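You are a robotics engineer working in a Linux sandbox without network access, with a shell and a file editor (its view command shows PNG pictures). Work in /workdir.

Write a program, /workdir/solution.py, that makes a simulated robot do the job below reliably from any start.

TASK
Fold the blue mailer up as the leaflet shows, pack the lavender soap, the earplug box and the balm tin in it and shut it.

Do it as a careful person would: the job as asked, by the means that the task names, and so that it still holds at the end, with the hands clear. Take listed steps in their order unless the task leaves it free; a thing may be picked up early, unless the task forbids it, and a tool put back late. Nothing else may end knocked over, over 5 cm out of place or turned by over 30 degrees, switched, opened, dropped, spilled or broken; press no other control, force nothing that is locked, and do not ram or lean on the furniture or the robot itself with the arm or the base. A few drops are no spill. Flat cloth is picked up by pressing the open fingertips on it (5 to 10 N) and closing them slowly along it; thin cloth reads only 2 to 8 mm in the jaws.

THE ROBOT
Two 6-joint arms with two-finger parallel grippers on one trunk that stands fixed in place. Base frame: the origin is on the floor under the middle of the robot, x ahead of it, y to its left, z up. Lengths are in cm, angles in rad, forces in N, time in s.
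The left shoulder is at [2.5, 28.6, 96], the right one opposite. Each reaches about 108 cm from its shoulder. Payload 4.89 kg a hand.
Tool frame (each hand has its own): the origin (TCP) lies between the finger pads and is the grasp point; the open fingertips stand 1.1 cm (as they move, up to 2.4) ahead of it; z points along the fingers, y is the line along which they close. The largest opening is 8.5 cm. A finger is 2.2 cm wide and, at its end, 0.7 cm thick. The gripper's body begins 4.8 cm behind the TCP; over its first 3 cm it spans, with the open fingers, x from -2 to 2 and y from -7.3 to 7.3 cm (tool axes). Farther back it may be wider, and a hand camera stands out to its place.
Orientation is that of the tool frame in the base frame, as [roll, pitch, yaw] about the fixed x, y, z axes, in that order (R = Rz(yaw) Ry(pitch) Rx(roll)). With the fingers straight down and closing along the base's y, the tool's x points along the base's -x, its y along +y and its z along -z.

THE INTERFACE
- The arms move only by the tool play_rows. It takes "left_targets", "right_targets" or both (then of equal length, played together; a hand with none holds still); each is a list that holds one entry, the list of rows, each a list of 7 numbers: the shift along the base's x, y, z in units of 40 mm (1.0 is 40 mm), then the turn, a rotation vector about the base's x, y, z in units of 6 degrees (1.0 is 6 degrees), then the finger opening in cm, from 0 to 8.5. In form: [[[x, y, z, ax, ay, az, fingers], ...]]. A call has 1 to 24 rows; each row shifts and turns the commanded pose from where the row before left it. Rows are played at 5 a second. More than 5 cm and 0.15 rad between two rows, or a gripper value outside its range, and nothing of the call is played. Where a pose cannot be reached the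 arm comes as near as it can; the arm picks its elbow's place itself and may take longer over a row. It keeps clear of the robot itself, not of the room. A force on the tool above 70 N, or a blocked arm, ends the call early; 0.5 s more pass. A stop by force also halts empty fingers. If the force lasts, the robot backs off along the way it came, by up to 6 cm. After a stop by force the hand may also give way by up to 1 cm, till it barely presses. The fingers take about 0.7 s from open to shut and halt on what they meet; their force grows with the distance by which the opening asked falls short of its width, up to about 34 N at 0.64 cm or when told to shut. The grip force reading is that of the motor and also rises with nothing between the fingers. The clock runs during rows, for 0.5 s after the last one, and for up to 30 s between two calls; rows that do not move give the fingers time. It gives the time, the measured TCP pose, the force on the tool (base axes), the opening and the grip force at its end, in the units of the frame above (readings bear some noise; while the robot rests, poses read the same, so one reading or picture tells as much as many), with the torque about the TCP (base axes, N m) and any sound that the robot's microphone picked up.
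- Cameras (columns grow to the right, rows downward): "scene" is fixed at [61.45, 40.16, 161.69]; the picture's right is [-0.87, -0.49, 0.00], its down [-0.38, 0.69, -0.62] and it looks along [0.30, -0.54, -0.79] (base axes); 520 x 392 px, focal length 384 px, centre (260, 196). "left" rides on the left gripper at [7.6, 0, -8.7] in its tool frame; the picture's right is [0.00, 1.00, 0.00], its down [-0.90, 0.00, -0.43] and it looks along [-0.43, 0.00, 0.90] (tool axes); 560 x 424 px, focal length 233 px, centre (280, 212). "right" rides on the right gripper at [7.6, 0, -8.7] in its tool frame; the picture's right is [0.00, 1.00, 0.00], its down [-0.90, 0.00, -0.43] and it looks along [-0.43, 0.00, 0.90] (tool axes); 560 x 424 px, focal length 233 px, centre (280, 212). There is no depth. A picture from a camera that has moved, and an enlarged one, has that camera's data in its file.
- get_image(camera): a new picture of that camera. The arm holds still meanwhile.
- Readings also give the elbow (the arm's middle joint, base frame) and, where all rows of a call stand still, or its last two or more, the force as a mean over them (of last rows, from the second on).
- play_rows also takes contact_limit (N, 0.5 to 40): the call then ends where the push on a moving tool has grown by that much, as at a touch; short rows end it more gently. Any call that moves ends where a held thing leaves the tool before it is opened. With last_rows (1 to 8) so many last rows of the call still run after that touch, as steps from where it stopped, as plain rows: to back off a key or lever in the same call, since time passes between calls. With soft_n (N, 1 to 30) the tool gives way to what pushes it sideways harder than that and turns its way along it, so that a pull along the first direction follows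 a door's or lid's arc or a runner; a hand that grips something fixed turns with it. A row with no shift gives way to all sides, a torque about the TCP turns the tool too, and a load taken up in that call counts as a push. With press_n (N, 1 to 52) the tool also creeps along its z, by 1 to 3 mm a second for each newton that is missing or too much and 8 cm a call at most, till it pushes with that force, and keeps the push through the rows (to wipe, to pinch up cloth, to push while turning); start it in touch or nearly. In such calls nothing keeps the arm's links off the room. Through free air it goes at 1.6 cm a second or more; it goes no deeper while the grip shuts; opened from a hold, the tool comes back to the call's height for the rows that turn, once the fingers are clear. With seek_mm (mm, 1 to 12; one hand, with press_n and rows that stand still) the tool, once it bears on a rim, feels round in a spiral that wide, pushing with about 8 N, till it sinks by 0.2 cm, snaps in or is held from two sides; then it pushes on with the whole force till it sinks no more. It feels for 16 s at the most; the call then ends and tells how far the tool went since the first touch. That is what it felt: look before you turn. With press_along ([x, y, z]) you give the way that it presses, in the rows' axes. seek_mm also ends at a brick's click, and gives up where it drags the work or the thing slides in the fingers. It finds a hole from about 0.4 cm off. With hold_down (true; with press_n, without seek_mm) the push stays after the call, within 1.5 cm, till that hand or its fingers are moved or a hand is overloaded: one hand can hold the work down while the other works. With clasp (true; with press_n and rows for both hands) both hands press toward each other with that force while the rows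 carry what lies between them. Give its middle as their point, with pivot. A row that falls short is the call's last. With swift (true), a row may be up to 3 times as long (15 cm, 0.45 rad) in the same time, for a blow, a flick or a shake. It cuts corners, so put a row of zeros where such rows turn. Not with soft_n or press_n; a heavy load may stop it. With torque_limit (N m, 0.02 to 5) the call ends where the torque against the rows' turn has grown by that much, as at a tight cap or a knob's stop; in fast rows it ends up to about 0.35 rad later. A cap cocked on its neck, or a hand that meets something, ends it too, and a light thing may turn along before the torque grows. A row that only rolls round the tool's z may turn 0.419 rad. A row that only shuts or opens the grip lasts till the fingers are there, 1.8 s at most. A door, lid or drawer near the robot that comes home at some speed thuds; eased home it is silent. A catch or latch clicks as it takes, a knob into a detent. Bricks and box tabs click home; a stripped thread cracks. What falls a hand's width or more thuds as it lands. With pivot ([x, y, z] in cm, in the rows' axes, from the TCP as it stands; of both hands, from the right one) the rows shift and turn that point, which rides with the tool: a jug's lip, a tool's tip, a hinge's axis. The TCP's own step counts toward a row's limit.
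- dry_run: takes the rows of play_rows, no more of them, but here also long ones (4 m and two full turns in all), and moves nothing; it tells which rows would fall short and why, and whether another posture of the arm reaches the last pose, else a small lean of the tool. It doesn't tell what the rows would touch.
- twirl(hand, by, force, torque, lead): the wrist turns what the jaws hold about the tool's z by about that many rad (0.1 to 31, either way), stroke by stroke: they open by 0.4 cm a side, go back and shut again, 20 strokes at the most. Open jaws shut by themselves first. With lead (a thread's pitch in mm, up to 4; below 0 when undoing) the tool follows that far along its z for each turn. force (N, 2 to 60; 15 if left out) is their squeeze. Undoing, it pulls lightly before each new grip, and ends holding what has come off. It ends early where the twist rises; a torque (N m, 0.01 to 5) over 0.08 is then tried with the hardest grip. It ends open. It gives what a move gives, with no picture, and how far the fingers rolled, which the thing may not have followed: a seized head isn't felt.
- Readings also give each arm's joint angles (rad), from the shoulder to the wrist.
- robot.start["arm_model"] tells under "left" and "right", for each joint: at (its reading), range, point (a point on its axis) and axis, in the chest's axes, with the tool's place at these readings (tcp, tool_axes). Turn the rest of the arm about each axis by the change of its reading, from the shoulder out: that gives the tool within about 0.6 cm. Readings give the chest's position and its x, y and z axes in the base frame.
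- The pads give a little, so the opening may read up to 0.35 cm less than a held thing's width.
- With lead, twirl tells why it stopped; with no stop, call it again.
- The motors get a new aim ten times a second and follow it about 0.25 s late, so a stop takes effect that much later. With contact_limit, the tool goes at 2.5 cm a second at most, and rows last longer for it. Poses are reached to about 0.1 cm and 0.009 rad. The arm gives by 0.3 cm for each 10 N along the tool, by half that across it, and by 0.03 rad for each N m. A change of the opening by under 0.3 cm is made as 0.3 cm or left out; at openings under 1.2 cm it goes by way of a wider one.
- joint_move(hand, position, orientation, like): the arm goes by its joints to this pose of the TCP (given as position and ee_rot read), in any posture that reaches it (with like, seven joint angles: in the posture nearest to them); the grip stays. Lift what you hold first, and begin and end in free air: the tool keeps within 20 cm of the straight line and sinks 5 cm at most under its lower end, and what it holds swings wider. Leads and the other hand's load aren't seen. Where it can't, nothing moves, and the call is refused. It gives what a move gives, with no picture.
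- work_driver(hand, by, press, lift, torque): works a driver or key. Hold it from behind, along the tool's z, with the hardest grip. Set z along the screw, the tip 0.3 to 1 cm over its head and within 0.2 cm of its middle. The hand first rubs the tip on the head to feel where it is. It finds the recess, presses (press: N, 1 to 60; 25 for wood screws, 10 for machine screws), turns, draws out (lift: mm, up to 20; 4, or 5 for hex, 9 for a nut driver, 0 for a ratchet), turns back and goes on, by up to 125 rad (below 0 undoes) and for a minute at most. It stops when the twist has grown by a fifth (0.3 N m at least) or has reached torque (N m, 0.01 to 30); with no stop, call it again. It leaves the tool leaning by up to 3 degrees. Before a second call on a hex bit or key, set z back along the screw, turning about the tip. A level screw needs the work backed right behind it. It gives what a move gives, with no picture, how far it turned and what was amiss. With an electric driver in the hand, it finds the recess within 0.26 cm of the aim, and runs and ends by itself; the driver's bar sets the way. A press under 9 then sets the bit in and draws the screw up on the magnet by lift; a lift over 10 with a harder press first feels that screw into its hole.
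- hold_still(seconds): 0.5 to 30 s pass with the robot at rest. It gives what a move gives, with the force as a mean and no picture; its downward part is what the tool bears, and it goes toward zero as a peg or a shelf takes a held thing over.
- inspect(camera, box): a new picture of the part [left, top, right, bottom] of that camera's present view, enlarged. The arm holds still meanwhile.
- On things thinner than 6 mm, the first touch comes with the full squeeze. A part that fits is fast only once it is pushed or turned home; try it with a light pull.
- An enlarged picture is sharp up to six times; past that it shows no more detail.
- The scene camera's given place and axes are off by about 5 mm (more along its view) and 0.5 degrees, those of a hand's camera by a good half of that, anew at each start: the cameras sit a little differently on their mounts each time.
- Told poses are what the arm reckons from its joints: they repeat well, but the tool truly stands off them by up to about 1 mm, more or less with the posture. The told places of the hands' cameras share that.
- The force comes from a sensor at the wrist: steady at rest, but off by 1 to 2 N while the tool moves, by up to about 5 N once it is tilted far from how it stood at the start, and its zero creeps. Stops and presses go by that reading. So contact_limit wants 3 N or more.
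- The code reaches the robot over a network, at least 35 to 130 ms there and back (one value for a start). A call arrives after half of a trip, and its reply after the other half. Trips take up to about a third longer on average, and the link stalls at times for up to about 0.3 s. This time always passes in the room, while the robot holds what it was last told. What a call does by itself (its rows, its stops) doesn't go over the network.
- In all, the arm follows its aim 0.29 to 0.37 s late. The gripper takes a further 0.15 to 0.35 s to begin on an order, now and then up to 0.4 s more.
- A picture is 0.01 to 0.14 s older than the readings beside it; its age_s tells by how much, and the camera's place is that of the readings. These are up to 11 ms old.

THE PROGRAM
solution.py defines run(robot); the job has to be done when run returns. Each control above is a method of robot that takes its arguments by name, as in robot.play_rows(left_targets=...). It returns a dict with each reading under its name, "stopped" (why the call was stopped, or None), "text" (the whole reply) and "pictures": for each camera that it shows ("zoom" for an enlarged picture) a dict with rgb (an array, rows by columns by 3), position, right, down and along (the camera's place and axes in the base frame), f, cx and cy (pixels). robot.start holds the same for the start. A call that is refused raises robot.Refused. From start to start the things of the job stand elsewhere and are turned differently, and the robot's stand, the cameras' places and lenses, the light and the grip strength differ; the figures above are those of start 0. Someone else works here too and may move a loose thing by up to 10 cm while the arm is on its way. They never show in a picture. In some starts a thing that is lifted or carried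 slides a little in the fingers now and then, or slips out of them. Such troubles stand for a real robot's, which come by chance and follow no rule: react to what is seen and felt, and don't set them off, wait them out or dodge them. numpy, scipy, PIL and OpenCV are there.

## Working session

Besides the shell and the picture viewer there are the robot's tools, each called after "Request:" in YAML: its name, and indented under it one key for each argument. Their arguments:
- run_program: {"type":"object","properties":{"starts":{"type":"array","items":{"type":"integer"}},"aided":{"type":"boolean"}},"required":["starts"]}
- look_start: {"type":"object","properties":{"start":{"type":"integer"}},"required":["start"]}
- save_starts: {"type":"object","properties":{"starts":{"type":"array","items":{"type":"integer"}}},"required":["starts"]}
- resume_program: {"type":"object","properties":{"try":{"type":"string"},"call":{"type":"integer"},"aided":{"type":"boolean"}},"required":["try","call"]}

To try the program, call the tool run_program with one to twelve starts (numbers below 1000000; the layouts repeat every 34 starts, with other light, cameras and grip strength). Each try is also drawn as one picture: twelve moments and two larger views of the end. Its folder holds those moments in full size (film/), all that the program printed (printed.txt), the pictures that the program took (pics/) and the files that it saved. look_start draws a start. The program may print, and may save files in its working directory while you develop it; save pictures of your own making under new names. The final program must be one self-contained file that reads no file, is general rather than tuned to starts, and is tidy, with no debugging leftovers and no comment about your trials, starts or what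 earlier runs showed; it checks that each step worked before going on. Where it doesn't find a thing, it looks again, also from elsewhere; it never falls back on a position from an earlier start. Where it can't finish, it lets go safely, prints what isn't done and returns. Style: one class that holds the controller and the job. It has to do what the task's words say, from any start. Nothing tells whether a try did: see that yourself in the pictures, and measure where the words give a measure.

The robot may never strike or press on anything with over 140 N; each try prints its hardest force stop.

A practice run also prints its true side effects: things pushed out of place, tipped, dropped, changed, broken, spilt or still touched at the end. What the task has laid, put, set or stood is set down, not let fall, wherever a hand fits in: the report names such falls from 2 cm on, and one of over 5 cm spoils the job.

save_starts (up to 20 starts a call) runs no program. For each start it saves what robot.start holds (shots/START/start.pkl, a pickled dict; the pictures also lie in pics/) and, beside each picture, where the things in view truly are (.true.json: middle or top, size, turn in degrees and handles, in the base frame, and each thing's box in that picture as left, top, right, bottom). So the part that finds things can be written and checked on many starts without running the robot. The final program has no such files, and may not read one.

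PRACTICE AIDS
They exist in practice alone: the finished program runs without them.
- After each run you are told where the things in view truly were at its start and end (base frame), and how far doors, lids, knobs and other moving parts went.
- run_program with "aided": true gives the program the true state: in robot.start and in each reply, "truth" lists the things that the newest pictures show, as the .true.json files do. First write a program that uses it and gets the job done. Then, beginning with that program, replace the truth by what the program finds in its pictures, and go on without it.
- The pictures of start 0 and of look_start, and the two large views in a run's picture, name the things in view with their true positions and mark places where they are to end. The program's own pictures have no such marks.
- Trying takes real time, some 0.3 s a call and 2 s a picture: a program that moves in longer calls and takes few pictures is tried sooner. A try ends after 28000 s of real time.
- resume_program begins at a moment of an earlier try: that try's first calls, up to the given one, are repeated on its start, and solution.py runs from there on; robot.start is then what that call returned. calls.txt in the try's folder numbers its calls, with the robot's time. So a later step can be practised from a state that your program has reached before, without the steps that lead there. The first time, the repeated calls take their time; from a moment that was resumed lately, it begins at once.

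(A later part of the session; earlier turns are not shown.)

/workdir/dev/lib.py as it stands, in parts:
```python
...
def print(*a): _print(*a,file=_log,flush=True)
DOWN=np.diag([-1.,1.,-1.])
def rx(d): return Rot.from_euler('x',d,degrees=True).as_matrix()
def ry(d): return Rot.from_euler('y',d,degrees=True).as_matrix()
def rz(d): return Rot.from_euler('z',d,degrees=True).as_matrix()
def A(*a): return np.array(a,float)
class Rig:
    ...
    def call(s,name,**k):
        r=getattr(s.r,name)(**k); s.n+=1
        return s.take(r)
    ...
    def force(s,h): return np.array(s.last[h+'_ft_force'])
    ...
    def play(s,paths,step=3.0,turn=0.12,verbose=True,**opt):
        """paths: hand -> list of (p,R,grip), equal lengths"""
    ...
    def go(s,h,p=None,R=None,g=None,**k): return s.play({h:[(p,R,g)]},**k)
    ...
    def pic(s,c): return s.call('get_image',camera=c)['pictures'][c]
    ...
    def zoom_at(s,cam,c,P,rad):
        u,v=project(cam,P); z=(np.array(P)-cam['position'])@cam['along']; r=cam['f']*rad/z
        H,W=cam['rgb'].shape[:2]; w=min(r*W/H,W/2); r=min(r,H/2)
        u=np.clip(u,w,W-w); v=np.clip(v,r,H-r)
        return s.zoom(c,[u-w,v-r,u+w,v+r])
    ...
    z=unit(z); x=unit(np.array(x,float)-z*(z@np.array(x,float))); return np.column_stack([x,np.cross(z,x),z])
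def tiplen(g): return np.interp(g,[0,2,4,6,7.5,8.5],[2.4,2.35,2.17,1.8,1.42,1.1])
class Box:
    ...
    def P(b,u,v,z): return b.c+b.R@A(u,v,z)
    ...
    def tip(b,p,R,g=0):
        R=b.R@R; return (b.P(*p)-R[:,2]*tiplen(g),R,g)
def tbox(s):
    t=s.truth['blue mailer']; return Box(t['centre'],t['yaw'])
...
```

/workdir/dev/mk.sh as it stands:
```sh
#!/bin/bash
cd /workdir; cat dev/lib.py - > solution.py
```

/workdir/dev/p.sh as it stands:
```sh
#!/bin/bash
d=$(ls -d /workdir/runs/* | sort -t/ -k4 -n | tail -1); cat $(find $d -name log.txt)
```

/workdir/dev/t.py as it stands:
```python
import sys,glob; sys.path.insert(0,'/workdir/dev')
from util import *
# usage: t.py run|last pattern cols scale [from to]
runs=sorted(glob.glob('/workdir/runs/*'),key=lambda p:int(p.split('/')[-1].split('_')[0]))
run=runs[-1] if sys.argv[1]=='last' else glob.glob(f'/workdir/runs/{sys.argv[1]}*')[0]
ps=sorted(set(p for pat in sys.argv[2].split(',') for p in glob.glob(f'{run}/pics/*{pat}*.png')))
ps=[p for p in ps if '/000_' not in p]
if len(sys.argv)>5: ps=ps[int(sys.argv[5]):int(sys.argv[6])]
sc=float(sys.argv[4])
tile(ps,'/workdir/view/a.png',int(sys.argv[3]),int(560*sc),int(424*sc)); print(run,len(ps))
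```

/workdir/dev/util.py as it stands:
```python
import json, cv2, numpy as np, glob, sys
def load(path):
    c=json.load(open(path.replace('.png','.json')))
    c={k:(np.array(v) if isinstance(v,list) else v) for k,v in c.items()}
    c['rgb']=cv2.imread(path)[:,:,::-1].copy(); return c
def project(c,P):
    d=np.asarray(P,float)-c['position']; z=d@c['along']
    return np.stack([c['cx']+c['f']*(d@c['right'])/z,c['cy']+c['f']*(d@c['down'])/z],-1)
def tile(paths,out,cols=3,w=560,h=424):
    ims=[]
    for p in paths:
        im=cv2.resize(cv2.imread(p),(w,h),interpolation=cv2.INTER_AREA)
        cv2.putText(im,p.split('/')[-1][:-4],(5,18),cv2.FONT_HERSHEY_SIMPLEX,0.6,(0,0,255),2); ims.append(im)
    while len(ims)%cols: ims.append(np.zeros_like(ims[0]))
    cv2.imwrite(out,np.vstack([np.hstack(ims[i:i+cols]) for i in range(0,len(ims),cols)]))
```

```bash
cd /workdir && python3 - <<'EOF'
s=open('/workdir/dev/lib.py').read()
s=s.replace("def tiplen(g): return np.interp(g,[0,2,4,6,7.5,8.5],[2.4,2.35,2.17,1.8,1.42,1.1])","def tiplen(g): return np.sqrt(5.75**2-(g/2-0.57)**2)-3.32")
s=s.replace("def tbox(s):","""    def pad(b,p,R,g,out):
        # the lower edge of the inner face of the finger that lies toward `out` is put at p
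        y=R[:,1]*np.sign(R[:,1]@np.array(out)); return b.tip(np.array(p)-y*g/2,R,g)
def tbox(s):""")
open('/workdir/dev/lib.py','w').write(s)
EOF
dev/mk.sh <<'EOF'
def run(robot):
    s=Rig(robot); b=tbox(s)
    RL=rx(-42)@DOWN
    H=(2.0,-0.5); g=6; v=-2.4; out=(-1,0,0)
    def RR(a): return ry(-a)@rz(90)@DOWN
    s.play({'left':[b.tip((*H,15),RL),b.tip((*H,2),RL)],'right':[b.pad((-13.5,v,15),RR(2.5),g,out),b.pad((-13.5,v,1.5),RR(2.5),g,out)]})
    s.play({'left':[b.tip((*H,-0.3),RL)]},step=0.3)
    s.play({'right':[b.pad((-13.3,v,0.0),RR(2.5),g,out)]},step=0.5)
    c=s.pic('scene')
    s.zoom_at(c,'scene',b.P(-5,0,3),14)
    s.play({'right':[b.pad((-12.35,v,0.0),RR(2.5),g,out)]},step=0.2)
    for th,a,r in [(2,12,7.2),(4,22,7.2),(7,30,7.2),(10,30,7.15),(15,30,7.1),(20,30,7.0),(30,30,6.9),(40,25,6.7),(50,15,6.5)]:
        t=np.radians(th)
        s.play({'right':[b.pad((-5.15-r*np.cos(t),v,r*np.sin(t)),RR(a),g,out)]},step=0.4,turn=0.05)
        print(th,s.truth['front wall']['now'],s.truth['blue mailer']['centre'])
    s.zoom_at(c,'scene',b.P(-5,0,3),14)
    s.go('right',s.cmd['right'][0]+b.R@A(-4,0,1),verbose=False); print('released',s.truth['front wall']['now'])
    s.zoom_at(c,'scene',b.P(-5,0,3),14)
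EOF
```

```text
(no output)
```

Request:
run_program:
  starts: [20]
  aided: true

```text
start 20: the program ran to its end; ended at 26 s after 18 calls; force stops 0; side effects: post is still touched; picture: runs/011_start20/film.png
truly, at the start (base frame, cm): blue mailer middle [73.8, -1.8, 74.1], turned -88.0 degrees; lavender soap middle [71.4, 28.8, 75.8], turned -73.0 degrees; blue mailer inside top [74.2, -1.8, 74.3], turned -88.0 degrees; earplug box middle [79.9, 31.3, 75.7], turned -73.0 degrees; balm tin middle [69.3, -37.4, 75.7], turned -158.0 degrees; blue mailer right front ear middle [65.3, -12.3, 74.1], turned to -0.0 degrees (shut 90.0, open 0.0); blue mailer left inner wall middle [73.3, 18.6, 74.2], turned to -0.0 degrees (shut 90.0, open 0.0); blue mailer front wall middle [64.9, -2.1, 74.1], turned to 0.0 degrees (shut 90.0, open 0.0); long cork mat middle [75.5, 29.9, 74.4], turned 17.0 degrees; blue mailer right wall top middle [74.3, -18.2, 74.1], turned to 0.0 degrees (shut 90.0, open 0.0); blue mailer left front ear middle [64.7, 8.2, 74.1], turned to -0.0 degrees (shut 90.0, open 0.0); blue mailer right inner wall middle [74.4, -22.3, 74.1], turned to 0.0 degrees (shut 90.0, open 0.0); blue mailer left wall top middle [73.4, 14.5, 74.2], turned to 0.0 degrees (shut 90.0, open 0.0); blue mailer right outer wall middle [74.2, -14.0, 74.1], turned to -0.0 degrees (shut 90.0, open 0.0); small cork mat middle [69.3, -37.4, 74.4], turned -68.0 degrees; blue mailer left outer wall middle [73.5, 10.4, 74.2], turned to 0.0 degrees (shut 90.0, open 0.0)
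truly, at the end (base frame, cm): blue mailer middle [73.9, -1.8, 74.1], turned -89.0 degrees; lavender soap middle [71.4, 28.8, 75.8], turned -73.0 degrees; blue mailer inside top [74.3, -1.8, 74.3], turned -89.0 degrees; earplug box middle [79.9, 31.3, 75.7], turned -73.0 degrees; balm tin middle [69.3, -37.4, 75.7], turned -158.0 degrees; blue mailer back wall middle [82.9, -1.6, 74.1], turned to 0.0 degrees (shut 90.0, open 0.0); blue mailer front wall middle [64.9, -2.1, 74.1], turned to 0.0 degrees (shut 90.0, open 0.0); blue mailer left outer wall middle [73.5, 10.4, 74.2], turned to 0.0 degrees (shut 90.0, open 0.0); blue mailer left back ear middle [82.4, 8.7, 74.2], turned to 0.0 degrees (shut 90.0, open 0.0); blue mailer right front ear middle [65.3, -12.4, 74.2], turned to 0.0 degrees (shut 90.0, open 0.0); blue mailer right back ear middle [83.0, -11.9, 74.2], turned to 0.0 degrees (shut 90.0, open 0.0); blue mailer right outer wall middle [74.2, -14.0, 74.1], turned to 0.0 degrees (shut 90.0, open 0.0); blue mailer left front ear middle [64.7, 8.2, 74.2], turned to 0.0 degrees (shut 90.0, open 0.0); blue mailer left wall top middle [73.4, 14.5, 74.2], turned to 0.0 degrees (shut 90.0, open 0.0); blue mailer lid middle [91.7, -1.4, 74.1], turned to -0.0 degrees (shut 90.0, open 0.0); blue mailer right wall top middle [74.3, -18.2, 74.2], turned to -0.0 degrees (shut 90.0, open 0.0)
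truly, parts that move: blue mailer right front ear turns from 90 (shut) to 0 (open) degrees: -0 at the start, -0 to -0 on the way, 0 at the end; blue mailer left inner wall turns from 90 (shut) to 0 (open) degrees: -0 at the start, -0 to -0 on the way, -0 at the end; blue mailer front wall turns from 90 (shut) to 0 (open) degrees: 0 at the start, 0 to 0 on the way, 0 at the end; blue mailer right wall top turns from 90 (shut) to 0 (open) degrees: 0 at the start, 0 to 0 on the way, -0 at the end; blue mailer left front ear turns from 90 (shut) to 0 (open) degrees: -0 at the start, -0 to -0 on the way, 0 at the end; blue mailer right inner wall turns from 90 (shut) to 0 (open) degrees: 0 at the start, 0 to 0 on the way, 0 at the end; blue mailer left wall top turns from 90 (shut) to 0 (open) degrees: 0 at the start, 0 to 0 on the way, 0 at the end; blue mailer right outer wall turns from 90 (shut) to 0 (open) degrees: -0 at the start, -0 to -0 on the way, 0 at the end
```

```bash
cd /workdir && dev/p.sh; python3 dev/t.py last zoom 3 0.8
```

```text
#1 t=4.5 left p [75.74 -0.64 77.7 ] err [-0.02 -0.02 -0.08] rot 0.3 F [-0.1 -0.8  0. ] w 0.0 26.6  
#1 t=4.5 right p [63.34 -4.56 77.57] err [0.04 0.01 0.05] rot 0.2 F [ 0.2 -0.2  0. ] w 6.05 0.1  
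#2 t=6.9 left p [75.76 -0.64 76.34] err [-0.   -0.02  0.86] rot 0.6 F [-4.8  0.3 19.6] w 0.0 26.7  
#3 t=8.5 right p [63.47 -4.48 76.11] err [-0.03  0.08  0.09] rot 0.2 F [-0.2  0.1  0.6] w 6.05 0.0  
#6 t=10.5 right p [64.35 -4.4  76.29] err [-0.1   0.13  0.27] rot 0.3 F [-2.6 -0.5  3.3] w 6.07 2.1  
#7 t=13.0 right p [64.1  -4.45 76.8 ] err [0.01 0.09 0.08] rot 0.2 F [-0.8  0.4  1.9] w 6.05 1.6  
2 -0.0 [73.9, -1.8, 74.1]
#8 t=14.6 right p [63.7  -4.48 77.45] err [0.07 0.08 0.07] rot 0.1 F [ 0.2 -0.7 -0.2] w 6.05 0.1  
4 0.0 [73.9, -1.8, 74.1]
#9 t=16.0 right p [63.26 -4.5  78.06] err [0.01 0.07 0.04] rot 0.2 F [ 0. -1.  0.] w 6.05 0.1  
7 0.0 [73.9, -1.8, 74.1]
#10 t=17.0 right p [63.4  -4.48 78.41] err [0.05 0.09 0.03] rot 0.2 F [-0.3 -1.  -0.3] w 6.05 0.0  
10 0.0 [73.9, -1.8, 74.1]
#11 t=18.2 right p [63.56 -4.46 78.99] err [0.03 0.1  0.01] rot 0.2 F [-0.4 -0.8  0.1] w 6.05 0.1  
15 0.0 [73.9, -1.8, 74.1]
#12 t=19.3 right p [63.83 -4.43 79.51] err [ 0.02  0.12 -0.02] rot 0.2 F [-0.5 -0.7 -0.5] w 6.05 0.1  
20 0.0 [73.9, -1.8, 74.1]
#13 t=20.9 right p [64.47 -4.43 80.61] err [0.05 0.1  0.02] rot 0.2 F [-0.4 -0.9 -0.2] w 6.05 0.1  
30 0.0 [73.9, -1.8, 74.1]
#14 t=22.5 right p [65.54 -4.4  81.23] err [ 0.01  0.09 -0.06] rot 0.2 F [-0.4 -0.6 -0.1] w 6.05 0.0  
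40 0.0 [73.9, -1.8, 74.1]
#15 t=24.1 right p [67.05 -4.32 81.6 ] err [0.08 0.12 0.02] rot 0.0 F [-0.2 -0.6 -0.4] w 6.05 0.0  
50 0.0 [73.9, -1.8, 74.1]
released 0.0
/workdir/runs/011_start20 3
```

```bash
cd /workdir && dev/mk.sh <<'EOF'
def run(robot):
    s=Rig(robot); b=tbox(s)
    RL=rx(-42)@DOWN
    s.go('right',A(45,-25,100))
    c=s.pic('scene')
    s.zoom_at(c,'scene',b.P(-10,0,3),16)
    s.play({'left':[b.tip((4,0,15),DOWN,8.5),b.tip((4,0,1),DOWN,8.5)]})
    s.play({'left':[b.tip((4,0,-0.1),DOWN,8.5)]},step=0.3)
    s.play({'left':[b.tip((-3,0,-0.1),DOWN,8.5)]},step=1)
    s.play({'left':[b.tip((-3,0,3),DOWN,8.5)]},step=1)
    print(s.truth['blue mailer']); b=tbox(s)
    H=(1.5,6); v=-3
    R=ry(-35)@DOWN
    s.play({'left':[b.tip((*H,5),RL),b.tip((*H,2),RL)],'right':[b.tip((-16,v,10),R),b.tip((-16,v,-2),R)]})
    s.play({'left':[b.tip((*H,0.1),RL)]},step=0.3)
    def push(P,R,back):
        s.play({'right':[b.tip(p,R) for p in P]},step=0.7)
        a=s.truth['front wall']['now']
        s.play({'right':[b.tip(p,R) for p in back]},step=1,verbose=False)
        a2=s.truth['front wall']['now']
        s.call('hold_still',seconds=4)
        print('pushed',a,'released',a2,'later',s.truth['front wall']['now'],s.truth['blue mailer']['centre'])
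    for z in [-0.7,0,1,2]:
        push([(-12.3,v,-2),(-12.3,v,z)],R,[(-12.3,v,-2)])
    push([(-12.3,v,2),(-10,v,3)],R,[(-13,v,1),(-14,v,-1)])
    s.zoom_at(c,'scene',b.P(-5,0,3),16)
    R=ry(-20)@DOWN
    for uf,z in [(-7.5,4),(-5.15,5),(-3.5,5),(-2,4.5),(-1,3.0)]:
        push([(-13,v,1),(-9,v,max(4,z)),(uf-1.1,v,z)],R,[(uf-4.1,v,z+1),(-11,v,4),(-15,v,1)])
    s.zoom_at(c,'scene',b.P(-5,0,3),16)
EOF
```

```text
(no output)
```

Request:
run_program:
  starts: [20]
  aided: true

```text
start 20: the program ran to its end; ended at 120 s after 41 calls; force stops 0; side effects: post is still touched; picture: runs/012_start20/film.png
truly, at the start (base frame, cm): blue mailer middle [73.8, -1.8, 74.1], turned -88.0 degrees; lavender soap middle [71.4, 28.8, 75.8], turned -73.0 degrees; blue mailer inside top [74.2, -1.8, 74.3], turned -88.0 degrees; earplug box middle [79.9, 31.3, 75.7], turned -73.0 degrees; balm tin middle [69.3, -37.4, 75.7], turned -158.0 degrees; blue mailer right front ear middle [65.3, -12.3, 74.1], turned to -0.0 degrees (shut 90.0, open 0.0); blue mailer left inner wall middle [73.3, 18.6, 74.2], turned to -0.0 degrees (shut 90.0, open 0.0); blue mailer front wall middle [64.9, -2.1, 74.1], turned to 0.0 degrees (shut 90.0, open 0.0); long cork mat middle [75.5, 29.9, 74.4], turned 17.0 degrees; blue mailer right wall top middle [74.3, -18.2, 74.1], turned to 0.0 degrees (shut 90.0, open 0.0); blue mailer left front ear middle [64.7, 8.2, 74.1], turned to -0.0 degrees (shut 90.0, open 0.0); blue mailer right inner wall middle [74.4, -22.3, 74.1], turned to 0.0 degrees (shut 90.0, open 0.0); blue mailer left wall top middle [73.4, 14.5, 74.2], turned to 0.0 degrees (shut 90.0, open 0.0); blue mailer right outer wall middle [74.2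, -14.0, 74.1], turned to -0.0 degrees (shut 90.0, open 0.0); small cork mat middle [69.3, -37.4, 74.4], turned -68.0 degrees; blue mailer left outer wall middle [73.5, 10.4, 74.2], turned to 0.0 degrees (shut 90.0, open 0.0)
truly, at the end (base frame, cm): blue mailer middle [70.6, -2.1, 74.1], turned -73.0 degrees; lavender soap middle [71.4, 28.8, 75.8], turned -73.0 degrees; blue mailer inside top [71.0, -1.9, 74.3], turned -73.0 degrees; earplug box middle [79.9, 31.3, 75.7], turned -73.0 degrees; balm tin middle [69.3, -37.4, 75.7], turned -158.0 degrees; blue mailer left outer wall middle [67.1, 9.6, 74.2], turned to 0.0 degrees (shut 90.0, open 0.0); blue mailer left back ear middle [76.1, 10.3, 74.2], turned to 1.3 degrees (shut 90.0, open 0.0); blue mailer left wall top middle [65.8, 13.6, 74.2], turned to -0.0 degrees (shut 90.0, open 0.0); blue mailer front wall middle [62.1, -4.6, 75.1], turned to 14.7 degrees (shut 90.0, open 0.0); blue mailer left front ear middle [59.3, 5.2, 75.1], turned to 1.3 degrees (shut 90.0, open 0.0); blue mailer back wall middle [79.2, 0.6, 74.1], turned to 0.0 degrees (shut 90.0, open 0.0); blue mailer left inner wall middle [64.7, 17.5, 74.2], turned to -0.0 degrees (shut 90.0, open 0.0); blue mailer right front ear middle [65.2, -14.4, 75.1], turned to 0.0 degrees (shut 90.0, open 0.0); blue mailer left lid wing middle [84.6, 12.7, 74.2], turned to 1.2 degrees (shut 90.0, open 0.0); blue mailer lid middle [87.7, 3.1, 74.1], turned to -0.0 degrees (shut 90.0, open 0.0); blue mailer right back ear middle [82.1, -9.3, 74.2], turned to 0.0 degrees (shut 90.0, open 0.0)
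truly, parts that move: blue mailer right front ear turns from 90 (shut) to 0 (open) degrees: -0 at the start, -0 to -0 on the way, 0 at the end; blue mailer left inner wall turns from 90 (shut) to 0 (open) degrees: -0 at the start, -0 to -0 on the way, -0 at the end; blue mailer front wall turns from 90 (shut) to 0 (open) degrees: 0 at the start, 0 to 37.5 on the way, 14.7 at the end; blue mailer right wall top turns from 90 (shut) to 0 (open) degrees: 0 at the start, 0 to 0 on the way, -0 at the end; blue mailer left front ear turns from 90 (shut) to 0 (open) degrees: -0 at the start, -0 to 1.3 on the way, 1.3 at the end; blue mailer right inner wall turns from 90 (shut) to 0 (open) degrees: 0 at the start, 0 to 0 on the way, 0 at the end; blue mailer left wall top turns from 90 (shut) to 0 (open) degrees: 0 at the start, 0 to 0 on the way, -0 at the end; blue mailer right outer wall turns from 90 (shut) to 0 (open) degrees: -0 at the start, -0.1 to -0 on the way, -0 at the end
```

```bash
cd /workdir && dev/p.sh; python3 dev/t.py last zoom 3 0.8
```

```text
#1 t=1.6 right p [ 45.02 -24.99  99.96] err [ 0.02  0.01 -0.04] rot 0.2 F [0.7 0.4 0.2] w 8.52 0.1  
#4 t=6.0 left p [77.78 -1.63 76.03] err [-0.02  0.03 -0.07] rot 0.3 F [-0.3 -0.1  0.5] w 8.52 0.0  
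#5 t=7.5 left p [77.77 -1.63 75.37] err [-0.03  0.03  0.37] rot 0.1 F [-2.   1.2  8.1] w 8.57 0.1  
#6 t=9.7 left p [70.98 -1.76 75.36] err [0.18 0.14 0.36] rot 0.2 F [3.4 1.6 7.5] w 8.57 0.1  
#7 t=11.3 left p [70.76 -1.8  78.08] err [-0.04  0.1  -0.02] rot 0.2 F [ 0.2 -0.7 -0.5] w 8.52 0.0  
{'name': 'blue mailer', 'centre': [68.3, -2.1, 74.2], 'size': [16.6, 10.3, 0.3], 'yaw': -87.0, 'tilt': 0, 'foot_top_z': [74.0, 74.3]}
#8 t=14.7 left p [69.35  5.67 77.83] err [-0.05  0.09  0.05] rot 0.3 F [ 0.4 -0.1  0.3] w 0.0 26.5  
#8 t=14.7 right p [51.15 -6.02 73.94] err [ 0.05 -0.01 -0.03] rot 0.1 F [-0.6 -1.1  0.6] w 0.0 26.4  
#9 t=16.9 left p [69.34  5.64 76.34] err [-0.06  0.06  0.46] rot 0.4 F [-3.6 -0.1 10.9] w 0.0 26.9  
#10 t=19.3 right p [54.78 -5.81 75.07] err [-0.02  0.   -0.2 ] rot 0.3 F [-3.9 -1.1 -3.5] w 0.0 22.9  
pushed 9.3 released 2.3 later 2.2 [68.5, -2.1, 74.1]
#13 t=26.6 right p [54.84 -5.83 75.86] err [ 0.04 -0.02 -0.11] rot 0.2 F [-1.9 -1.4 -2.1] w 0.0 23.1  
pushed 12.4 released 9.5 later 9.5 [68.6, -2.1, 74.2]
#16 t=34.4 right p [54.82 -5.81 76.89] err [ 0.02  0.   -0.08] rot 0.1 F [-1.8 -0.9 -0.2] w 0.0 22.8  
pushed 15.0 released 1.2 later 1.2 [68.7, -2.1, 74.1]
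#19 t=42.6 right p [54.81 -5.82 77.91] err [ 0.01 -0.01 -0.06] rot 0.2 F [-1.9 -1.2 -2.6] w 0.0 25.9  
pushed 18.9 released 7.1 later 7.0 [68.8, -2.1, 74.1]
#22 t=51.5 right p [57.03 -5.72 79.  ] err [-0.07 -0.03  0.03] rot 0.2 F [-4.2 -2.8 -0.1] w 0.0 23.0  
pushed 37.5 released 15.2 later 15.2 [69.4, -2.1, 74.1]
#26 t=61.8 right p [59.11 -5.58 80.3 ] err [0.06 0.01 0.04] rot 0.2 F [-0.4 -0.6  0.3] w 0.0 26.2  
pushed 14.7 released 14.7 later 14.7 [70.6, -2.1, 74.1]
#29 t=73.4 right p [61.43 -5.49 81.32] err [ 0.03 -0.02  0.06] rot 0.2 F [-0.6 -0.4  0.3] w 0.0 26.3  
pushed 14.7 released 14.7 later 14.7 [70.6, -2.1, 74.1]
#32 t=85.7 right p [63.07 -5.39 81.24] err [ 0.03 -0.01 -0.02] rot 0.2 F [-0.4 -0.6 -0.1] w 0.0 26.3  
pushed 14.7 released 14.7 later 14.7 [70.6, -2.1, 74.1]
#35 t=98.5 right p [64.54 -5.34 80.76] err [-0.   -0.04  0.  ] rot 0.2 F [-0.4 -0.3  0.3] w 0.0 26.3  
pushed 14.7 released 14.7 later 14.7 [70.6, -2.1, 74.1]
#38 t=111.8 right p [65.52 -5.27 79.3 ] err [-0.02 -0.02  0.04] rot 0.2 F [ 0.  -0.8 -0.3] w 0.0 26.6  
pushed 14.7 released 14.7 later 14.7 [70.6, -2.1, 74.1]
/workdir/runs/012_start20 3
```

```bash
cd /workdir && dev/mk.sh <<'EOF'
def run(robot):
    s=Rig(robot); b=tbox(s)
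    RL=ry(20)@DOWN
    s.go('right',A(45,-25,100),verbose=False)
    c=s.pic('scene')
    s.zoom_at(c,'scene',b.P(-12,0,3),16)
    s.play({'left':[b.tip((2,0,15),DOWN,8.5),b.tip((2,0,1),DOWN,8.5)]},verbose=False)
    s.play({'left':[b.tip((2,0,-0.4),DOWN,8.5)]},step=0.3)
    s.play({'left':[b.tip((-7,0,-0.4),DOWN,8.5)]},step=1.5)
    s.play({'left':[b.tip((-7,0,3),DOWN,8.5)]},step=1,verbose=False)
    print(s.truth['blue mailer']['centre']); b=tbox(s)
    H=(2.5,0); v=-2.2
    R=ry(-45)@DOWN
    s.play({'left':[b.tip((*H,5),RL,8.5),b.tip((*H,2),RL,8.5)],'right':[b.tip((-16,v,10),R),b.tip((-16,v,-2),R)]})
    s.play({'left':[b.tip((*H,-0.6),RL,8.5)]},step=0.3)
    def P(th,r=6.5):
        t=np.radians(th); return (-5.15-r*np.cos(t)-1.1*np.sin(t),v,r*np.sin(t)-1.1*np.cos(t))
    s.play({'right':[b.tip(P(-10),R)]},step=1,verbose=False)
    cur=-10
    for top in [10,30,60,90,120,140]:
        print('== to',top)
        for th in np.linspace(cur,top,4)[1:]:
            s.play({'right':[b.tip(P(t),R) for t in np.linspace(cur,th,4)[1:]]},step=0.7,verbose=False); cur=th
            print(round(th),s.truth['front wall']['now'],s.force('right'),s.force('left'),s.truth['blue mailer']['centre'],s.truth['blue mailer']['tilt'])
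        if top in(60,120): s.zoom_at(c,'scene',b.P(-3,0,3),16)
        for th in (top-10,top-25,max(top-70,-15)):
            th=max(th,-15)
            s.play({'right':[b.tip(P(t),R) for t in np.linspace(cur,th,5)[1:]]},step=0.7,verbose=False); cur=th
            print('back',round(th),s.truth['front wall']['now'],s.force('right'))
        s.call('hold_still',seconds=5); print('later',s.truth['front wall']['now'])
    s.zoom_at(c,'scene',b.P(-3,0,3),16)
EOF
```

```text
(no output)
```

Request:
run_program:
  starts: [20]
  aided: true

```text
start 20: the program ran to its end; ended at 118 s after 55 calls; force stops 0; side effects: post is still touched; post front is still touched; picture: runs/013_start20/film.png
truly, at the start (base frame, cm): blue mailer middle [73.8, -1.8, 74.1], turned -88.0 degrees; lavender soap middle [71.4, 28.8, 75.8], turned -73.0 degrees; blue mailer inside top [74.2, -1.8, 74.3], turned -88.0 degrees; earplug box middle [79.9, 31.3, 75.7], turned -73.0 degrees; balm tin middle [69.3, -37.4, 75.7], turned -158.0 degrees; blue mailer right front ear middle [65.3, -12.3, 74.1], turned to -0.0 degrees (shut 90.0, open 0.0); blue mailer left inner wall middle [73.3, 18.6, 74.2], turned to -0.0 degrees (shut 90.0, open 0.0); blue mailer front wall middle [64.9, -2.1, 74.1], turned to 0.0 degrees (shut 90.0, open 0.0); long cork mat middle [75.5, 29.9, 74.4], turned 17.0 degrees; blue mailer right wall top middle [74.3, -18.2, 74.1], turned to 0.0 degrees (shut 90.0, open 0.0); blue mailer left front ear middle [64.7, 8.2, 74.1], turned to -0.0 degrees (shut 90.0, open 0.0); blue mailer right inner wall middle [74.4, -22.3, 74.1], turned to 0.0 degrees (shut 90.0, open 0.0); blue mailer left wall top middle [73.4, 14.5, 74.2], turned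 to 0.0 degrees (shut 90.0, open 0.0); blue mailer right outer wall middle [74.2, -14.0, 74.1], turned to -0.0 degrees (shut 90.0, open 0.0); small cork mat middle [69.3, -37.4, 74.4], turned -68.0 degrees; blue mailer left outer wall middle [73.5, 10.4, 74.2], turned to 0.0 degrees (shut 90.0, open 0.0)
truly, at the end (base frame, cm): blue mailer middle [66.3, -2.3, 74.1], turned -88.0 degrees; lavender soap middle [71.4, 28.8, 75.8], turned -73.0 degrees; blue mailer inside top [66.7, -2.3, 74.3], turned -88.0 degrees; earplug box middle [79.9, 31.3, 75.7], turned -73.0 degrees; balm tin middle [69.3, -37.4, 75.7], turned -158.0 degrees; blue mailer front wall middle [59.8, -2.5, 77.7], turned to 68.4 degrees (shut 90.0, open 0.0); blue mailer back wall middle [75.4, -2.1, 74.2], turned to 0.0 degrees (shut 90.0, open 0.0); blue mailer right front ear middle [60.1, -12.8, 77.6], turned to 0.1 degrees (shut 90.0, open 0.0); blue mailer left back ear middle [74.9, 8.2, 74.2], turned to 0.1 degrees (shut 90.0, open 0.0); blue mailer right back ear middle [75.5, -12.3, 74.2], turned to 0.1 degrees (shut 90.0, open 0.0); blue mailer left outer wall middle [66.0, 9.9, 74.2], turned to 0.2 degrees (shut 90.0, open 0.0); blue mailer right outer wall middle [66.7, -14.5, 74.2], turned to 0.2 degrees (shut 90.0, open 0.0); blue mailer left front ear middle [59.5, 7.8, 77.6], turned to 0.1 degrees (shut 90.0, open 0.0); blue mailer lid middle [84.2, -1.8, 74.2], turned to -0.0 degrees (shut 90.0, open 0.0); blue mailer left wall top middle [65.9, 14.1, 74.2], turned to -0.0 degrees (shut 90.0, open 0.0); blue mailer right wall top middle [66.8, -18.7, 74.2], turned to -0.0 degrees (shut 90.0, open 0.0)
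truly, parts that move: blue mailer right front ear turns from 90 (shut) to 0 (open) degrees: -0 at the start, -0 to 0.1 on the way, 0.1 at the end; blue mailer left inner wall turns from 90 (shut) to 0 (open) degrees: -0 at the start, -0 to -0 on the way, -0 at the end; blue mailer front wall turns from 90 (shut) to 0 (open) degrees: 0 at the start, 0 to 131.2 on the way, 68.4 at the end; blue mailer right wall top turns from 90 (shut) to 0 (open) degrees: 0 at the start, 0 to 0 on the way, -0 at the end; blue mailer left front ear turns from 90 (shut) to 0 (open) degrees: -0 at the start, -0 to 0.1 on the way, 0.1 at the end; blue mailer right inner wall turns from 90 (shut) to 0 (open) degrees: 0 at the start, 0 to 0 on the way, 0 at the end; blue mailer left wall top turns from 90 (shut) to 0 (open) degrees: 0 at the start, 0 to 0 on the way, -0 at the end; blue mailer right outer wall turns from 90 (shut) to 0 (open) degrees: -0 at the start, -0 to 1 on the way, 0.2 at the end
```

```bash
cd /workdir && dev/p.sh; python3 dev/t.py last zoom 4 0.8
```

```text
#5 t=7.7 left p [75.7  -1.72 75.35] err [-0.1   0.01  0.65] rot 0.1 F [-4.4  2.  14.3] w 8.57 0.3  
#6 t=9.7 left p [66.99 -2.03 75.14] err [0.19 0.01 0.44] rot 0.4 F [3.5 1.1 9.9] w 8.76 3.3  
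[66.1, -2.2, 74.2]
#8 t=14.4 left p [69.   -2.12 76.97] err [ 0.02  0.03 -0.06] rot 0.3 F [ 0.7  0.  -0.4] w 8.52 0.0  
#8 t=14.4 right p [48.47 -4.69 73.69] err [ 0.03  0.02 -0.01] rot 0.2 F [-0.8 -1.5  1.2] w 0.0 23.3  
#9 t=16.9 left p [69.01 -2.17 75.61] err [ 0.03 -0.02  1.18] rot 0.3 F [-8.7  3.7 27.1] w 8.57 1.1  
== to 10
-3 8.2 [-1.1 -1.2  0.4] [-5.4  2.  26.4] [66.2, -2.3, 74.1] 0
3 12.1 [-1.2 -1.6 -2.3] [-5.2  2.3 26.4] [66.2, -2.3, 74.2] 0
10 13.2 [-2.4 -0.6 -2. ] [-4.6  1.9 26.5] [66.2, -2.3, 74.3] 2
back 0 10.2 [-4.5 -1.8 -0.1]
back -15 2.5 [-1.5 -1.4  0.3]
back -15 2.3 [-0.8 -1.3  0.6]
later 2.3
== to 30
0 9.8 [-0.9 -1.3  0.1] [-3.8  1.5 25.9] [66.2, -2.3, 74.2] 0
15 14.0 [-4.2 -2.8 -2.1] [-3.3  1.5 26.6] [66.3, -2.3, 74.4] 3
30 22.4 [-2.6 -1.8 -2.3] [-3.7  1.3 28.5] [66.3, -2.3, 74.6] 5
back 20 22.5 [-1.9 -1.9 -1.1]
back 5 13.4 [-1.9 -0.8  0.9]
back -15 8.6 [-0.8 -1.2  1.1]
later 8.6
== to 60
10 16.4 [-0.5 -1.2  0.2] [-3.   1.1 26.1] [66.3, -2.3, 74.1] 0
35 27.4 [-1.6 -0.6 -2.8] [-3.2  1.4 28. ] [66.3, -2.3, 74.5] 4
60 47.5 [-2.4 -1.6 -3. ] [-3.1  1.4 28.7] [66.3, -2.3, 74.6] 5
back 50 46.6 [-1.3 -0.9 -1.7]
back 35 36.1 [-1.9 -1.6  1.1]
back -10 22.6 [-0.6 -1.3  1.1]
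later 22.5
== to 90
23 26.7 [-1.  -0.9 -0.7] [-2.1  1.3 25.5] [66.3, -2.3, 74.1] 0
57 50.9 [-2.6  0.3 -1.8] [-2.4  1.2 26.7] [66.3, -2.3, 74.3] 2
90 86.5 [-2.9 -1.   0.5] [-1.6  1.1 25.2] [66.3, -2.3, 74.2] 0
back 80 77.5 [-2.1 -1.8  1.3]
back 65 63.6 [-1.4 -1.8  1.2]
back 20 42.1 [-0.6 -1.2  0.8]
later 42.1
== to 120
53 52.3 [-1.1 -1.4 -0.1] [-1.4  1.4 25.4] [66.3, -2.3, 74.1] 0
87 83.7 [-3.  -0.7  0.5] [-1.5  1.2 25.2] [66.3, -2.3, 74.1] 0
120 113.6 [-3.  -0.6  1.1] [-1.4  1.1 25.2] [66.3, -2.3, 74.1] 0
back 110 105.1 [-1.2 -1.4  1.3]
back 95 91.6 [-1.1 -1.4  1. ]
back 50 57.5 [-0.4 -1.5  0.5]
later 57.5
== to 140
80 77.7 [-2.  -1.1 -0.3] [-1.3  1.4 25.1] [66.3, -2.3, 74.1] 0
110 104.7 [-2.5 -1.6  0.7] [-1.3  1.3 25. ] [66.3, -2.3, 74.1] 0
140 131.2 [-3.3 -0.8  1.5] [-1.1  0.6 25.1] [66.3, -2.3, 74.1] 0
back 130 122.4 [-0.9 -0.9  1.4]
back 115 109.1 [-0.9 -1.   1. ]
back 70 68.8 [-0.1 -1.   0.5]
later 68.4
/workdir/runs/013_start20 4
```

```bash
cd /workdir && dev/mk.sh <<'EOF'
def run(robot):
    s=Rig(robot); b=Box((66.3,-2.3),-88)
    s.grip['right']=0
    c=s.pic('scene')
    s.zoom_at(c,'scene',b.P(-3,0,3),16)
    RL=ry(10)@DOWN
    H=(9,0); v=-2.2
    s.play({'left':[b.tip((2.5,0,3),ry(20)@DOWN,8.5),b.tip((*H,3),RL,8.5)]},verbose=False)
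    s.play({'left':[b.tip((*H,-0.4),RL,8.5)]},step=0.5)
    R=ry(-25)@DOWN
    def P(th,r=5.5):
        t=np.radians(th); return (-5.15-r*np.cos(t)-0.7*np.sin(t),v,r*np.sin(t)-0.7*np.cos(t))
    cur=50
    s.play({'right':[b.tip(P(cur),R)]},step=1,verbose=False)
    for top in [150,165,172,180,183]:
        print('== to',top)
        for th in np.linspace(cur,top,3)[1:]:
            s.play({'right':[b.tip(P(t),R) for t in np.linspace(cur,th,7)[1:]]},step=1,verbose=False); cur=th
            print(round(th),s.truth['front wall']['now'],s.force('right'),s.force('left'),s.truth['blue mailer']['centre'],s.truth['blue mailer']['tilt'])
        if top in(180,): s.zoom_at(c,'scene',b.P(-3,0,3),16)
        if top==183: s.call('hold_still',seconds=20)
        for th in (120,60):
            s.play({'right':[b.tip(P(t),R) for t in np.linspace(cur,th,8)[1:]]},step=1,verbose=False); cur=th
            print('back',round(th),s.truth['front wall']['now'],s.force('right'))
        s.call('hold_still',seconds=3); print('later',s.truth['front wall']['now'])
    for i in range(3): s.call('hold_still',seconds=30); print('later',s.truth['front wall']['now'])
    s.zoom_at(c,'scene',b.P(-3,0,3),16)
EOF
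```

```text
(no output)
```

Request:
resume_program:
  try: "013_start20"
  call: 54
  aided: true

```text
start 20: the program ran to its end; ended at 295 s after 36 calls; force stops 0; side effects: post back is still touched; picture: runs/014_start20/film.png
truly, at the start (base frame, cm): blue mailer middle [73.8, -1.8, 74.1], turned -88.0 degrees; lavender soap middle [71.4, 28.8, 75.8], turned -73.0 degrees; blue mailer inside top [74.2, -1.8, 74.3], turned -88.0 degrees; earplug box middle [79.9, 31.3, 75.7], turned -73.0 degrees; balm tin middle [69.3, -37.4, 75.7], turned -158.0 degrees; blue mailer right front ear middle [65.3, -12.3, 74.1], turned to -0.0 degrees (shut 90.0, open 0.0); blue mailer left inner wall middle [73.3, 18.6, 74.2], turned to -0.0 degrees (shut 90.0, open 0.0); blue mailer front wall middle [64.9, -2.1, 74.1], turned to 0.0 degrees (shut 90.0, open 0.0); long cork mat middle [75.5, 29.9, 74.4], turned 17.0 degrees; blue mailer right wall top middle [74.3, -18.2, 74.1], turned to 0.0 degrees (shut 90.0, open 0.0); blue mailer left front ear middle [64.7, 8.2, 74.1], turned to -0.0 degrees (shut 90.0, open 0.0); blue mailer right inner wall middle [74.4, -22.3, 74.1], turned to 0.0 degrees (shut 90.0, open 0.0); blue mailer left wall top middle [73.4, 14.5, 74.2], turned to 0.0 degrees (shut 90.0, open 0.0); blue mailer right outer wall middle [74.2, -14.0, 74.1], turned to -0.0 degrees (shut 90.0, open 0.0); small cork mat middle [69.3, -37.4, 74.4], turned -68.0 degrees; blue mailer left outer wall middle [73.5, 10.4, 74.2], turned to 0.0 degrees (shut 90.0, open 0.0)
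truly, at the end (base frame, cm): blue mailer middle [67.1, -2.4, 74.2], turned -88.0 degrees; lavender soap middle [71.4, 28.8, 75.8], turned -73.0 degrees; blue mailer inside top [67.5, -2.4, 74.3], turned -88.0 degrees; earplug box middle [79.9, 31.3, 75.7], turned -73.0 degrees; balm tin middle [69.3, -37.4, 75.7], turned -158.0 degrees; blue mailer back wall middle [76.1, -2.0, 74.1], turned to -0.0 degrees (shut 90.0, open 0.0); blue mailer front wall middle [62.4, -2.6, 77.9], turned to 97.7 degrees (shut 90.0, open 0.0); blue mailer right front ear middle [61.2, -12.2, 78.0], turned to -44.6 degrees (shut 90.0, open 0.0); blue mailer lid middle [84.9, -1.7, 74.2], turned to 0.1 degrees (shut 90.0, open 0.0); blue mailer left back ear middle [75.5, 8.3, 74.2], turned to 0.3 degrees (shut 90.0, open 0.0); blue mailer right back ear middle [76.3, -12.3, 74.2], turned to 0.2 degrees (shut 90.0, open 0.0); blue mailer left front ear middle [60.4, 7.0, 78.0], turned to -44.6 degrees (shut 90.0, open 0.0); blue mailer left lid wing middle [84.4, 8.4, 74.2], turned to 0.1 degrees (shut 90.0, open 0.0); blue mailer right lid wing middle [85.2, -11.7, 74.2], turned to 0.1 degrees (shut 90.0, open 0.0); blue mailer left outer wall middle [66.6, 9.8, 74.2], turned to 0.0 degrees (shut 90.0, open 0.0); blue mailer right outer wall middle [67.6, -14.6, 74.2], turned to 0.1 degrees (shut 90.0, open 0.0)
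truly, parts that move: blue mailer right front ear turns from 90 (shut) to 0 (open) degrees: -0 at the start, -77.7 to 0.1 on the way, -44.6 at the end; blue mailer left inner wall turns from 90 (shut) to 0 (open) degrees: -0 at the start, -0 to -0 on the way, -0 at the end; blue mailer front wall turns from 90 (shut) to 0 (open) degrees: 0 at the start, 0 to 162.7 on the way, 97.7 at the end; blue mailer right wall top turns from 90 (shut) to 0 (open) degrees: 0 at the start, 0 to 0 on the way, -0 at the end; blue mailer left front ear turns from 90 (shut) to 0 (open) degrees: -0 at the start, -77.7 to 0.1 on the way, -44.6 at the end; blue mailer right inner wall turns from 90 (shut) to 0 (open) degrees: 0 at the start, 0 to 0 on the way, 0 at the end; blue mailer left wall top turns from 90 (shut) to 0 (open) degrees: 0 at the start, 0 to 0 on the way, -0 at the end; blue mailer right outer wall turns from 90 (shut) to 0 (open) degrees: -0 at the start, -0 to 1 on the way, 0.1 at the end
```

```bash
cd /workdir && dev/p.sh; python3 dev/t.py last zoom 4 0.8
```

```text
#4 t=121.4 left p [75.22 -1.96 75.43] err [-0.27  0.02  0.75] rot 0.3 F [-15.    7.5  39.7] w 8.59 1.7  
== to 150
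100 98.9 [-1.7 -0.8  0. ] [-13.3   6.2  38.7] [66.4, -2.4, 74.4] 3
150 140.9 [-13.9  -3.1   9.3] [-7.3  4.4 37.5] [66.6, -2.4, 74.6] 5
back 120 117.7 [-0.9 -0.8 -0.2]
back 60 74.9 [ 0.5 -0.5  0. ]
later 74.9
== to 165
112 110.0 [-2.  -1.1  0. ] [-8.2  4.4 37.9] [66.6, -2.4, 74.4] 3
165 145.2 [-23.1  -5.5  21.2] [ 5.1  2.2 33. ] [67.0, -2.4, 74.1] 0
back 120 114.4 [-0.6 -0.7 -0.1]
back 60 80.0 [ 0.4 -0.8  0.3]
later 80.0
== to 172
116 110.1 [-1.7 -0.9  0.5] [ 2.7  2.8 34.6] [67.0, -2.4, 74.2] 1
172 147.3 [-26.2  -6.1  31.1] [ 7.2  1.8 32.3] [67.1, -2.4, 74.1] 0
back 120 113.2 [-0.2 -0.4  0.1]
back 60 83.3 [ 0.6 -0.5  0.5]
later 83.3
== to 180
120 113.0 [-1.2 -0.9  0.5] [ 4.3  2.3 34.7] [67.1, -2.4, 74.2] 1
180 149.1 [-27.3  -7.4  41.6] [ 7.6  2.1 31.9] [67.1, -2.4, 74.1] 0
back 120 113.4 [-0.4  0.2 -0.3]
back 60 86.0 [-0.4 -0.3  0.3]
later 86.0
== to 183
122 114.2 [-1.3 -1.1  0.2] [ 4.6  1.9 34.2] [67.1, -2.4, 74.2] 0
183 151.0 [-26.   -8.6  43.5] [ 7.8  1.8 31.6] [67.1, -2.4, 74.1] 0
back 120 113.5 [-0.1 -0.5  0. ]
back 60 97.7 [ 0.3 -0.5 -0.3]
later 97.7
later 97.7
later 97.7
later 97.7
/workdir/runs/014_start20 3
```

```bash
cd /workdir && dev/mk.sh <<'EOF'
def run(robot):
    s=Rig(robot); b=Box((66.3,-2.3),-88)
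    s.grip['right']=0
    c=s.pic('scene')
    s.zoom_at(c,'scene',b.P(-3,0,3),16)
    R=ry(-45)@DOWN; v=-2.2
    def P(th,r=6.5):
        t=np.radians(th); return (-5.15-r*np.cos(t)-1.1*np.sin(t),v,r*np.sin(t)-1.1*np.cos(t))
    cur=70
    for top,wait in [(135,0),(135,0),(135,0),(135,5),(135,15),(135,30),(135,90),(135,180)]:
        s.play({'right':[b.tip(P(t),R) for t in np.linspace(cur,top,9)[1:]]},step=1,verbose=False); cur=top
        a=s.truth['front wall']['now']; f=s.force('right')
        w=wait
        while w>0: s.call('hold_still',seconds=min(w,30)); w-=30
        f2=s.force('right')
        s.play({'right':[b.tip(P(t),R) for t in np.linspace(cur,65,9)[1:]]},step=1,verbose=False); cur=65
        a2=s.truth['front wall']['now']
        s.call('hold_still',seconds=3); print('pushed',a,f,'wait',wait,f2,'rest',a2,s.truth['front wall']['now'],s.truth['left front ear']['now'])
EOF
```

```text
(no output)
```

Request:
resume_program:
  try: "013_start20"
  call: 54
  aided: true

```text
start 20: the program ran to its end; ended at 536 s after 38 calls; force stops 0; side effects: post is still touched; picture: runs/015_start20/film.png
truly, at the start (base frame, cm): blue mailer middle [73.8, -1.8, 74.1], turned -88.0 degrees; lavender soap middle [71.4, 28.8, 75.8], turned -73.0 degrees; blue mailer inside top [74.2, -1.8, 74.3], turned -88.0 degrees; earplug box middle [79.9, 31.3, 75.7], turned -73.0 degrees; balm tin middle [69.3, -37.4, 75.7], turned -158.0 degrees; blue mailer right front ear middle [65.3, -12.3, 74.1], turned to -0.0 degrees (shut 90.0, open 0.0); blue mailer left inner wall middle [73.3, 18.6, 74.2], turned to -0.0 degrees (shut 90.0, open 0.0); blue mailer front wall middle [64.9, -2.1, 74.1], turned to 0.0 degrees (shut 90.0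, open 0.0); long cork mat middle [75.5, 29.9, 74.4], turned 17.0 degrees; blue mailer right wall top middle [74.3, -18.2, 74.1], turned to 0.0 degrees (shut 90.0, open 0.0); blue mailer left front ear middle [64.7, 8.2, 74.1], turned to -0.0 degrees (shut 90.0, open 0.0); blue mailer right inner wall middle [74.4, -22.3, 74.1], turned to 0.0 degrees (shut 90.0, open 0.0); blue mailer left wall top middle [73.4, 14.5, 74.2], turned to 0.0 degrees (shut 90.0, open 0.0); blue mailer right outer wall middle [74.2, -14.0, 74.1], turned to -0.0 degrees (shut 90.0, open 0.0); small cork mat middle [69.3, -37.4, 74.4], turned -68.0 degrees; blue mailer left outer wall middle [73.5, 10.4, 74.2], turned to 0.0 degrees (shut 90.0, open 0.0)
truly, at the end (base frame, cm): blue mailer middle [66.4, -2.4, 74.1], turned -88.0 degrees; lavender soap middle [71.4, 28.8, 75.8], turned -73.0 degrees; blue mailer inside top [66.8, -2.4, 74.3], turned -88.0 degrees; earplug box middle [79.9, 31.3, 75.7], turned -73.0 degrees; balm tin middle [69.3, -37.4, 75.7], turned -158.0 degrees; blue mailer front wall middle [60.2, -2.5, 77.8], turned to 73.9 degrees (shut 90.0, open 0.0); blue mailer back wall middle [75.4, -2.1, 74.1], turned to 0.0 degrees (shut 90.0, open 0.0); blue mailer right front ear middle [60.5, -12.8, 77.7], turned to 0.1 degrees (shut 90.0, open 0.0); blue mailer left back ear middle [75.0, 8.1, 74.2], turned to 0.1 degrees (shut 90.0, open 0.0); blue mailer right back ear middle [75.5, -12.4, 74.2], turned to 0.0 degrees (shut 90.0, open 0.0); blue mailer left outer wall middle [66.1, 9.8, 74.2], turned to 0.1 degrees (shut 90.0, open 0.0); blue mailer right outer wall middle [66.7, -14.6, 74.2], turned to 0.1 degrees (shut 90.0, open 0.0); blue mailer left front ear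 middle [60.0, 7.7, 77.7], turned to 0.1 degrees (shut 90.0, open 0.0); blue mailer lid middle [84.3, -1.9, 74.1], turned to -0.0 degrees (shut 90.0, open 0.0); blue mailer left wall top middle [66.0, 14.0, 74.2], turned to -0.0 degrees (shut 90.0, open 0.0); blue mailer right wall top middle [66.8, -18.7, 74.2], turned to -0.0 degrees (shut 90.0, open 0.0)
truly, parts that move: blue mailer right front ear turns from 90 (shut) to 0 (open) degrees: -0 at the start, -0 to 0.1 on the way, 0.1 at the end; blue mailer left inner wall turns from 90 (shut) to 0 (open) degrees: -0 at the start, -0 to -0 on the way, -0 at the end; blue mailer front wall turns from 90 (shut) to 0 (open) degrees: 0 at the start, 0 to 127.5 on the way, 73.9 at the end; blue mailer right wall top turns from 90 (shut) to 0 (open) degrees: 0 at the start, 0 to 0 on the way, -0 at the end; blue mailer left front ear turns from 90 (shut) to 0 (open) degrees: -0 at the start, -0 to 0.1 on the way, 0.1 at the end; blue mailer right inner wall turns from 90 (shut) to 0 (open) degrees: 0 at the start, 0 to 0 on the way, 0 at the end; blue mailer left wall top turns from 90 (shut) to 0 (open) degrees: 0 at the start, 0 to 0 on the way, -0 at the end; blue mailer right outer wall turns from 90 (shut) to 0 (open) degrees: -0 at the start, -0 to 0.2 on the way, 0.1 at the end
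```

```bash
cd /workdir && dev/p.sh; python3 dev/t.py 014 zoom 3 0.8
```

```text
pushed 127.5 [-2.5 -1.   1. ] wait 0 [-2.5 -1.   1. ] rest 69.3 69.3 0.1
pushed 127.4 [-2.4 -1.9  1.3] wait 0 [-2.4 -1.9  1.3] rest 70.6 70.6 0.1
pushed 127.3 [-2.1 -0.3  1.8] wait 0 [-2.1 -0.3  1.8] rest 71.4 71.4 0.1
pushed 127.4 [-2.4 -2.2  1.6] wait 5 [-1.5 -1.8  2.1] rest 73.5 73.5 0.1
pushed 127.3 [-2.  -1.1  1.6] wait 15 [-1.7 -1.5  1.1] rest 73.6 73.6 0.1
pushed 127.2 [-2.4 -1.8  1. ] wait 30 [-1.6 -1.6  1.5] rest 73.9 73.9 0.1
pushed 127.4 [-1.7 -1.8  1.6] wait 90 [-1.8 -1.7  1.4] rest 73.9 73.9 0.1
pushed 127.1 [-1.6 -1.   1.4] wait 180 [-2.  -1.4  1. ] rest 73.9 73.9 0.1
/workdir/runs/014_start20 3
```

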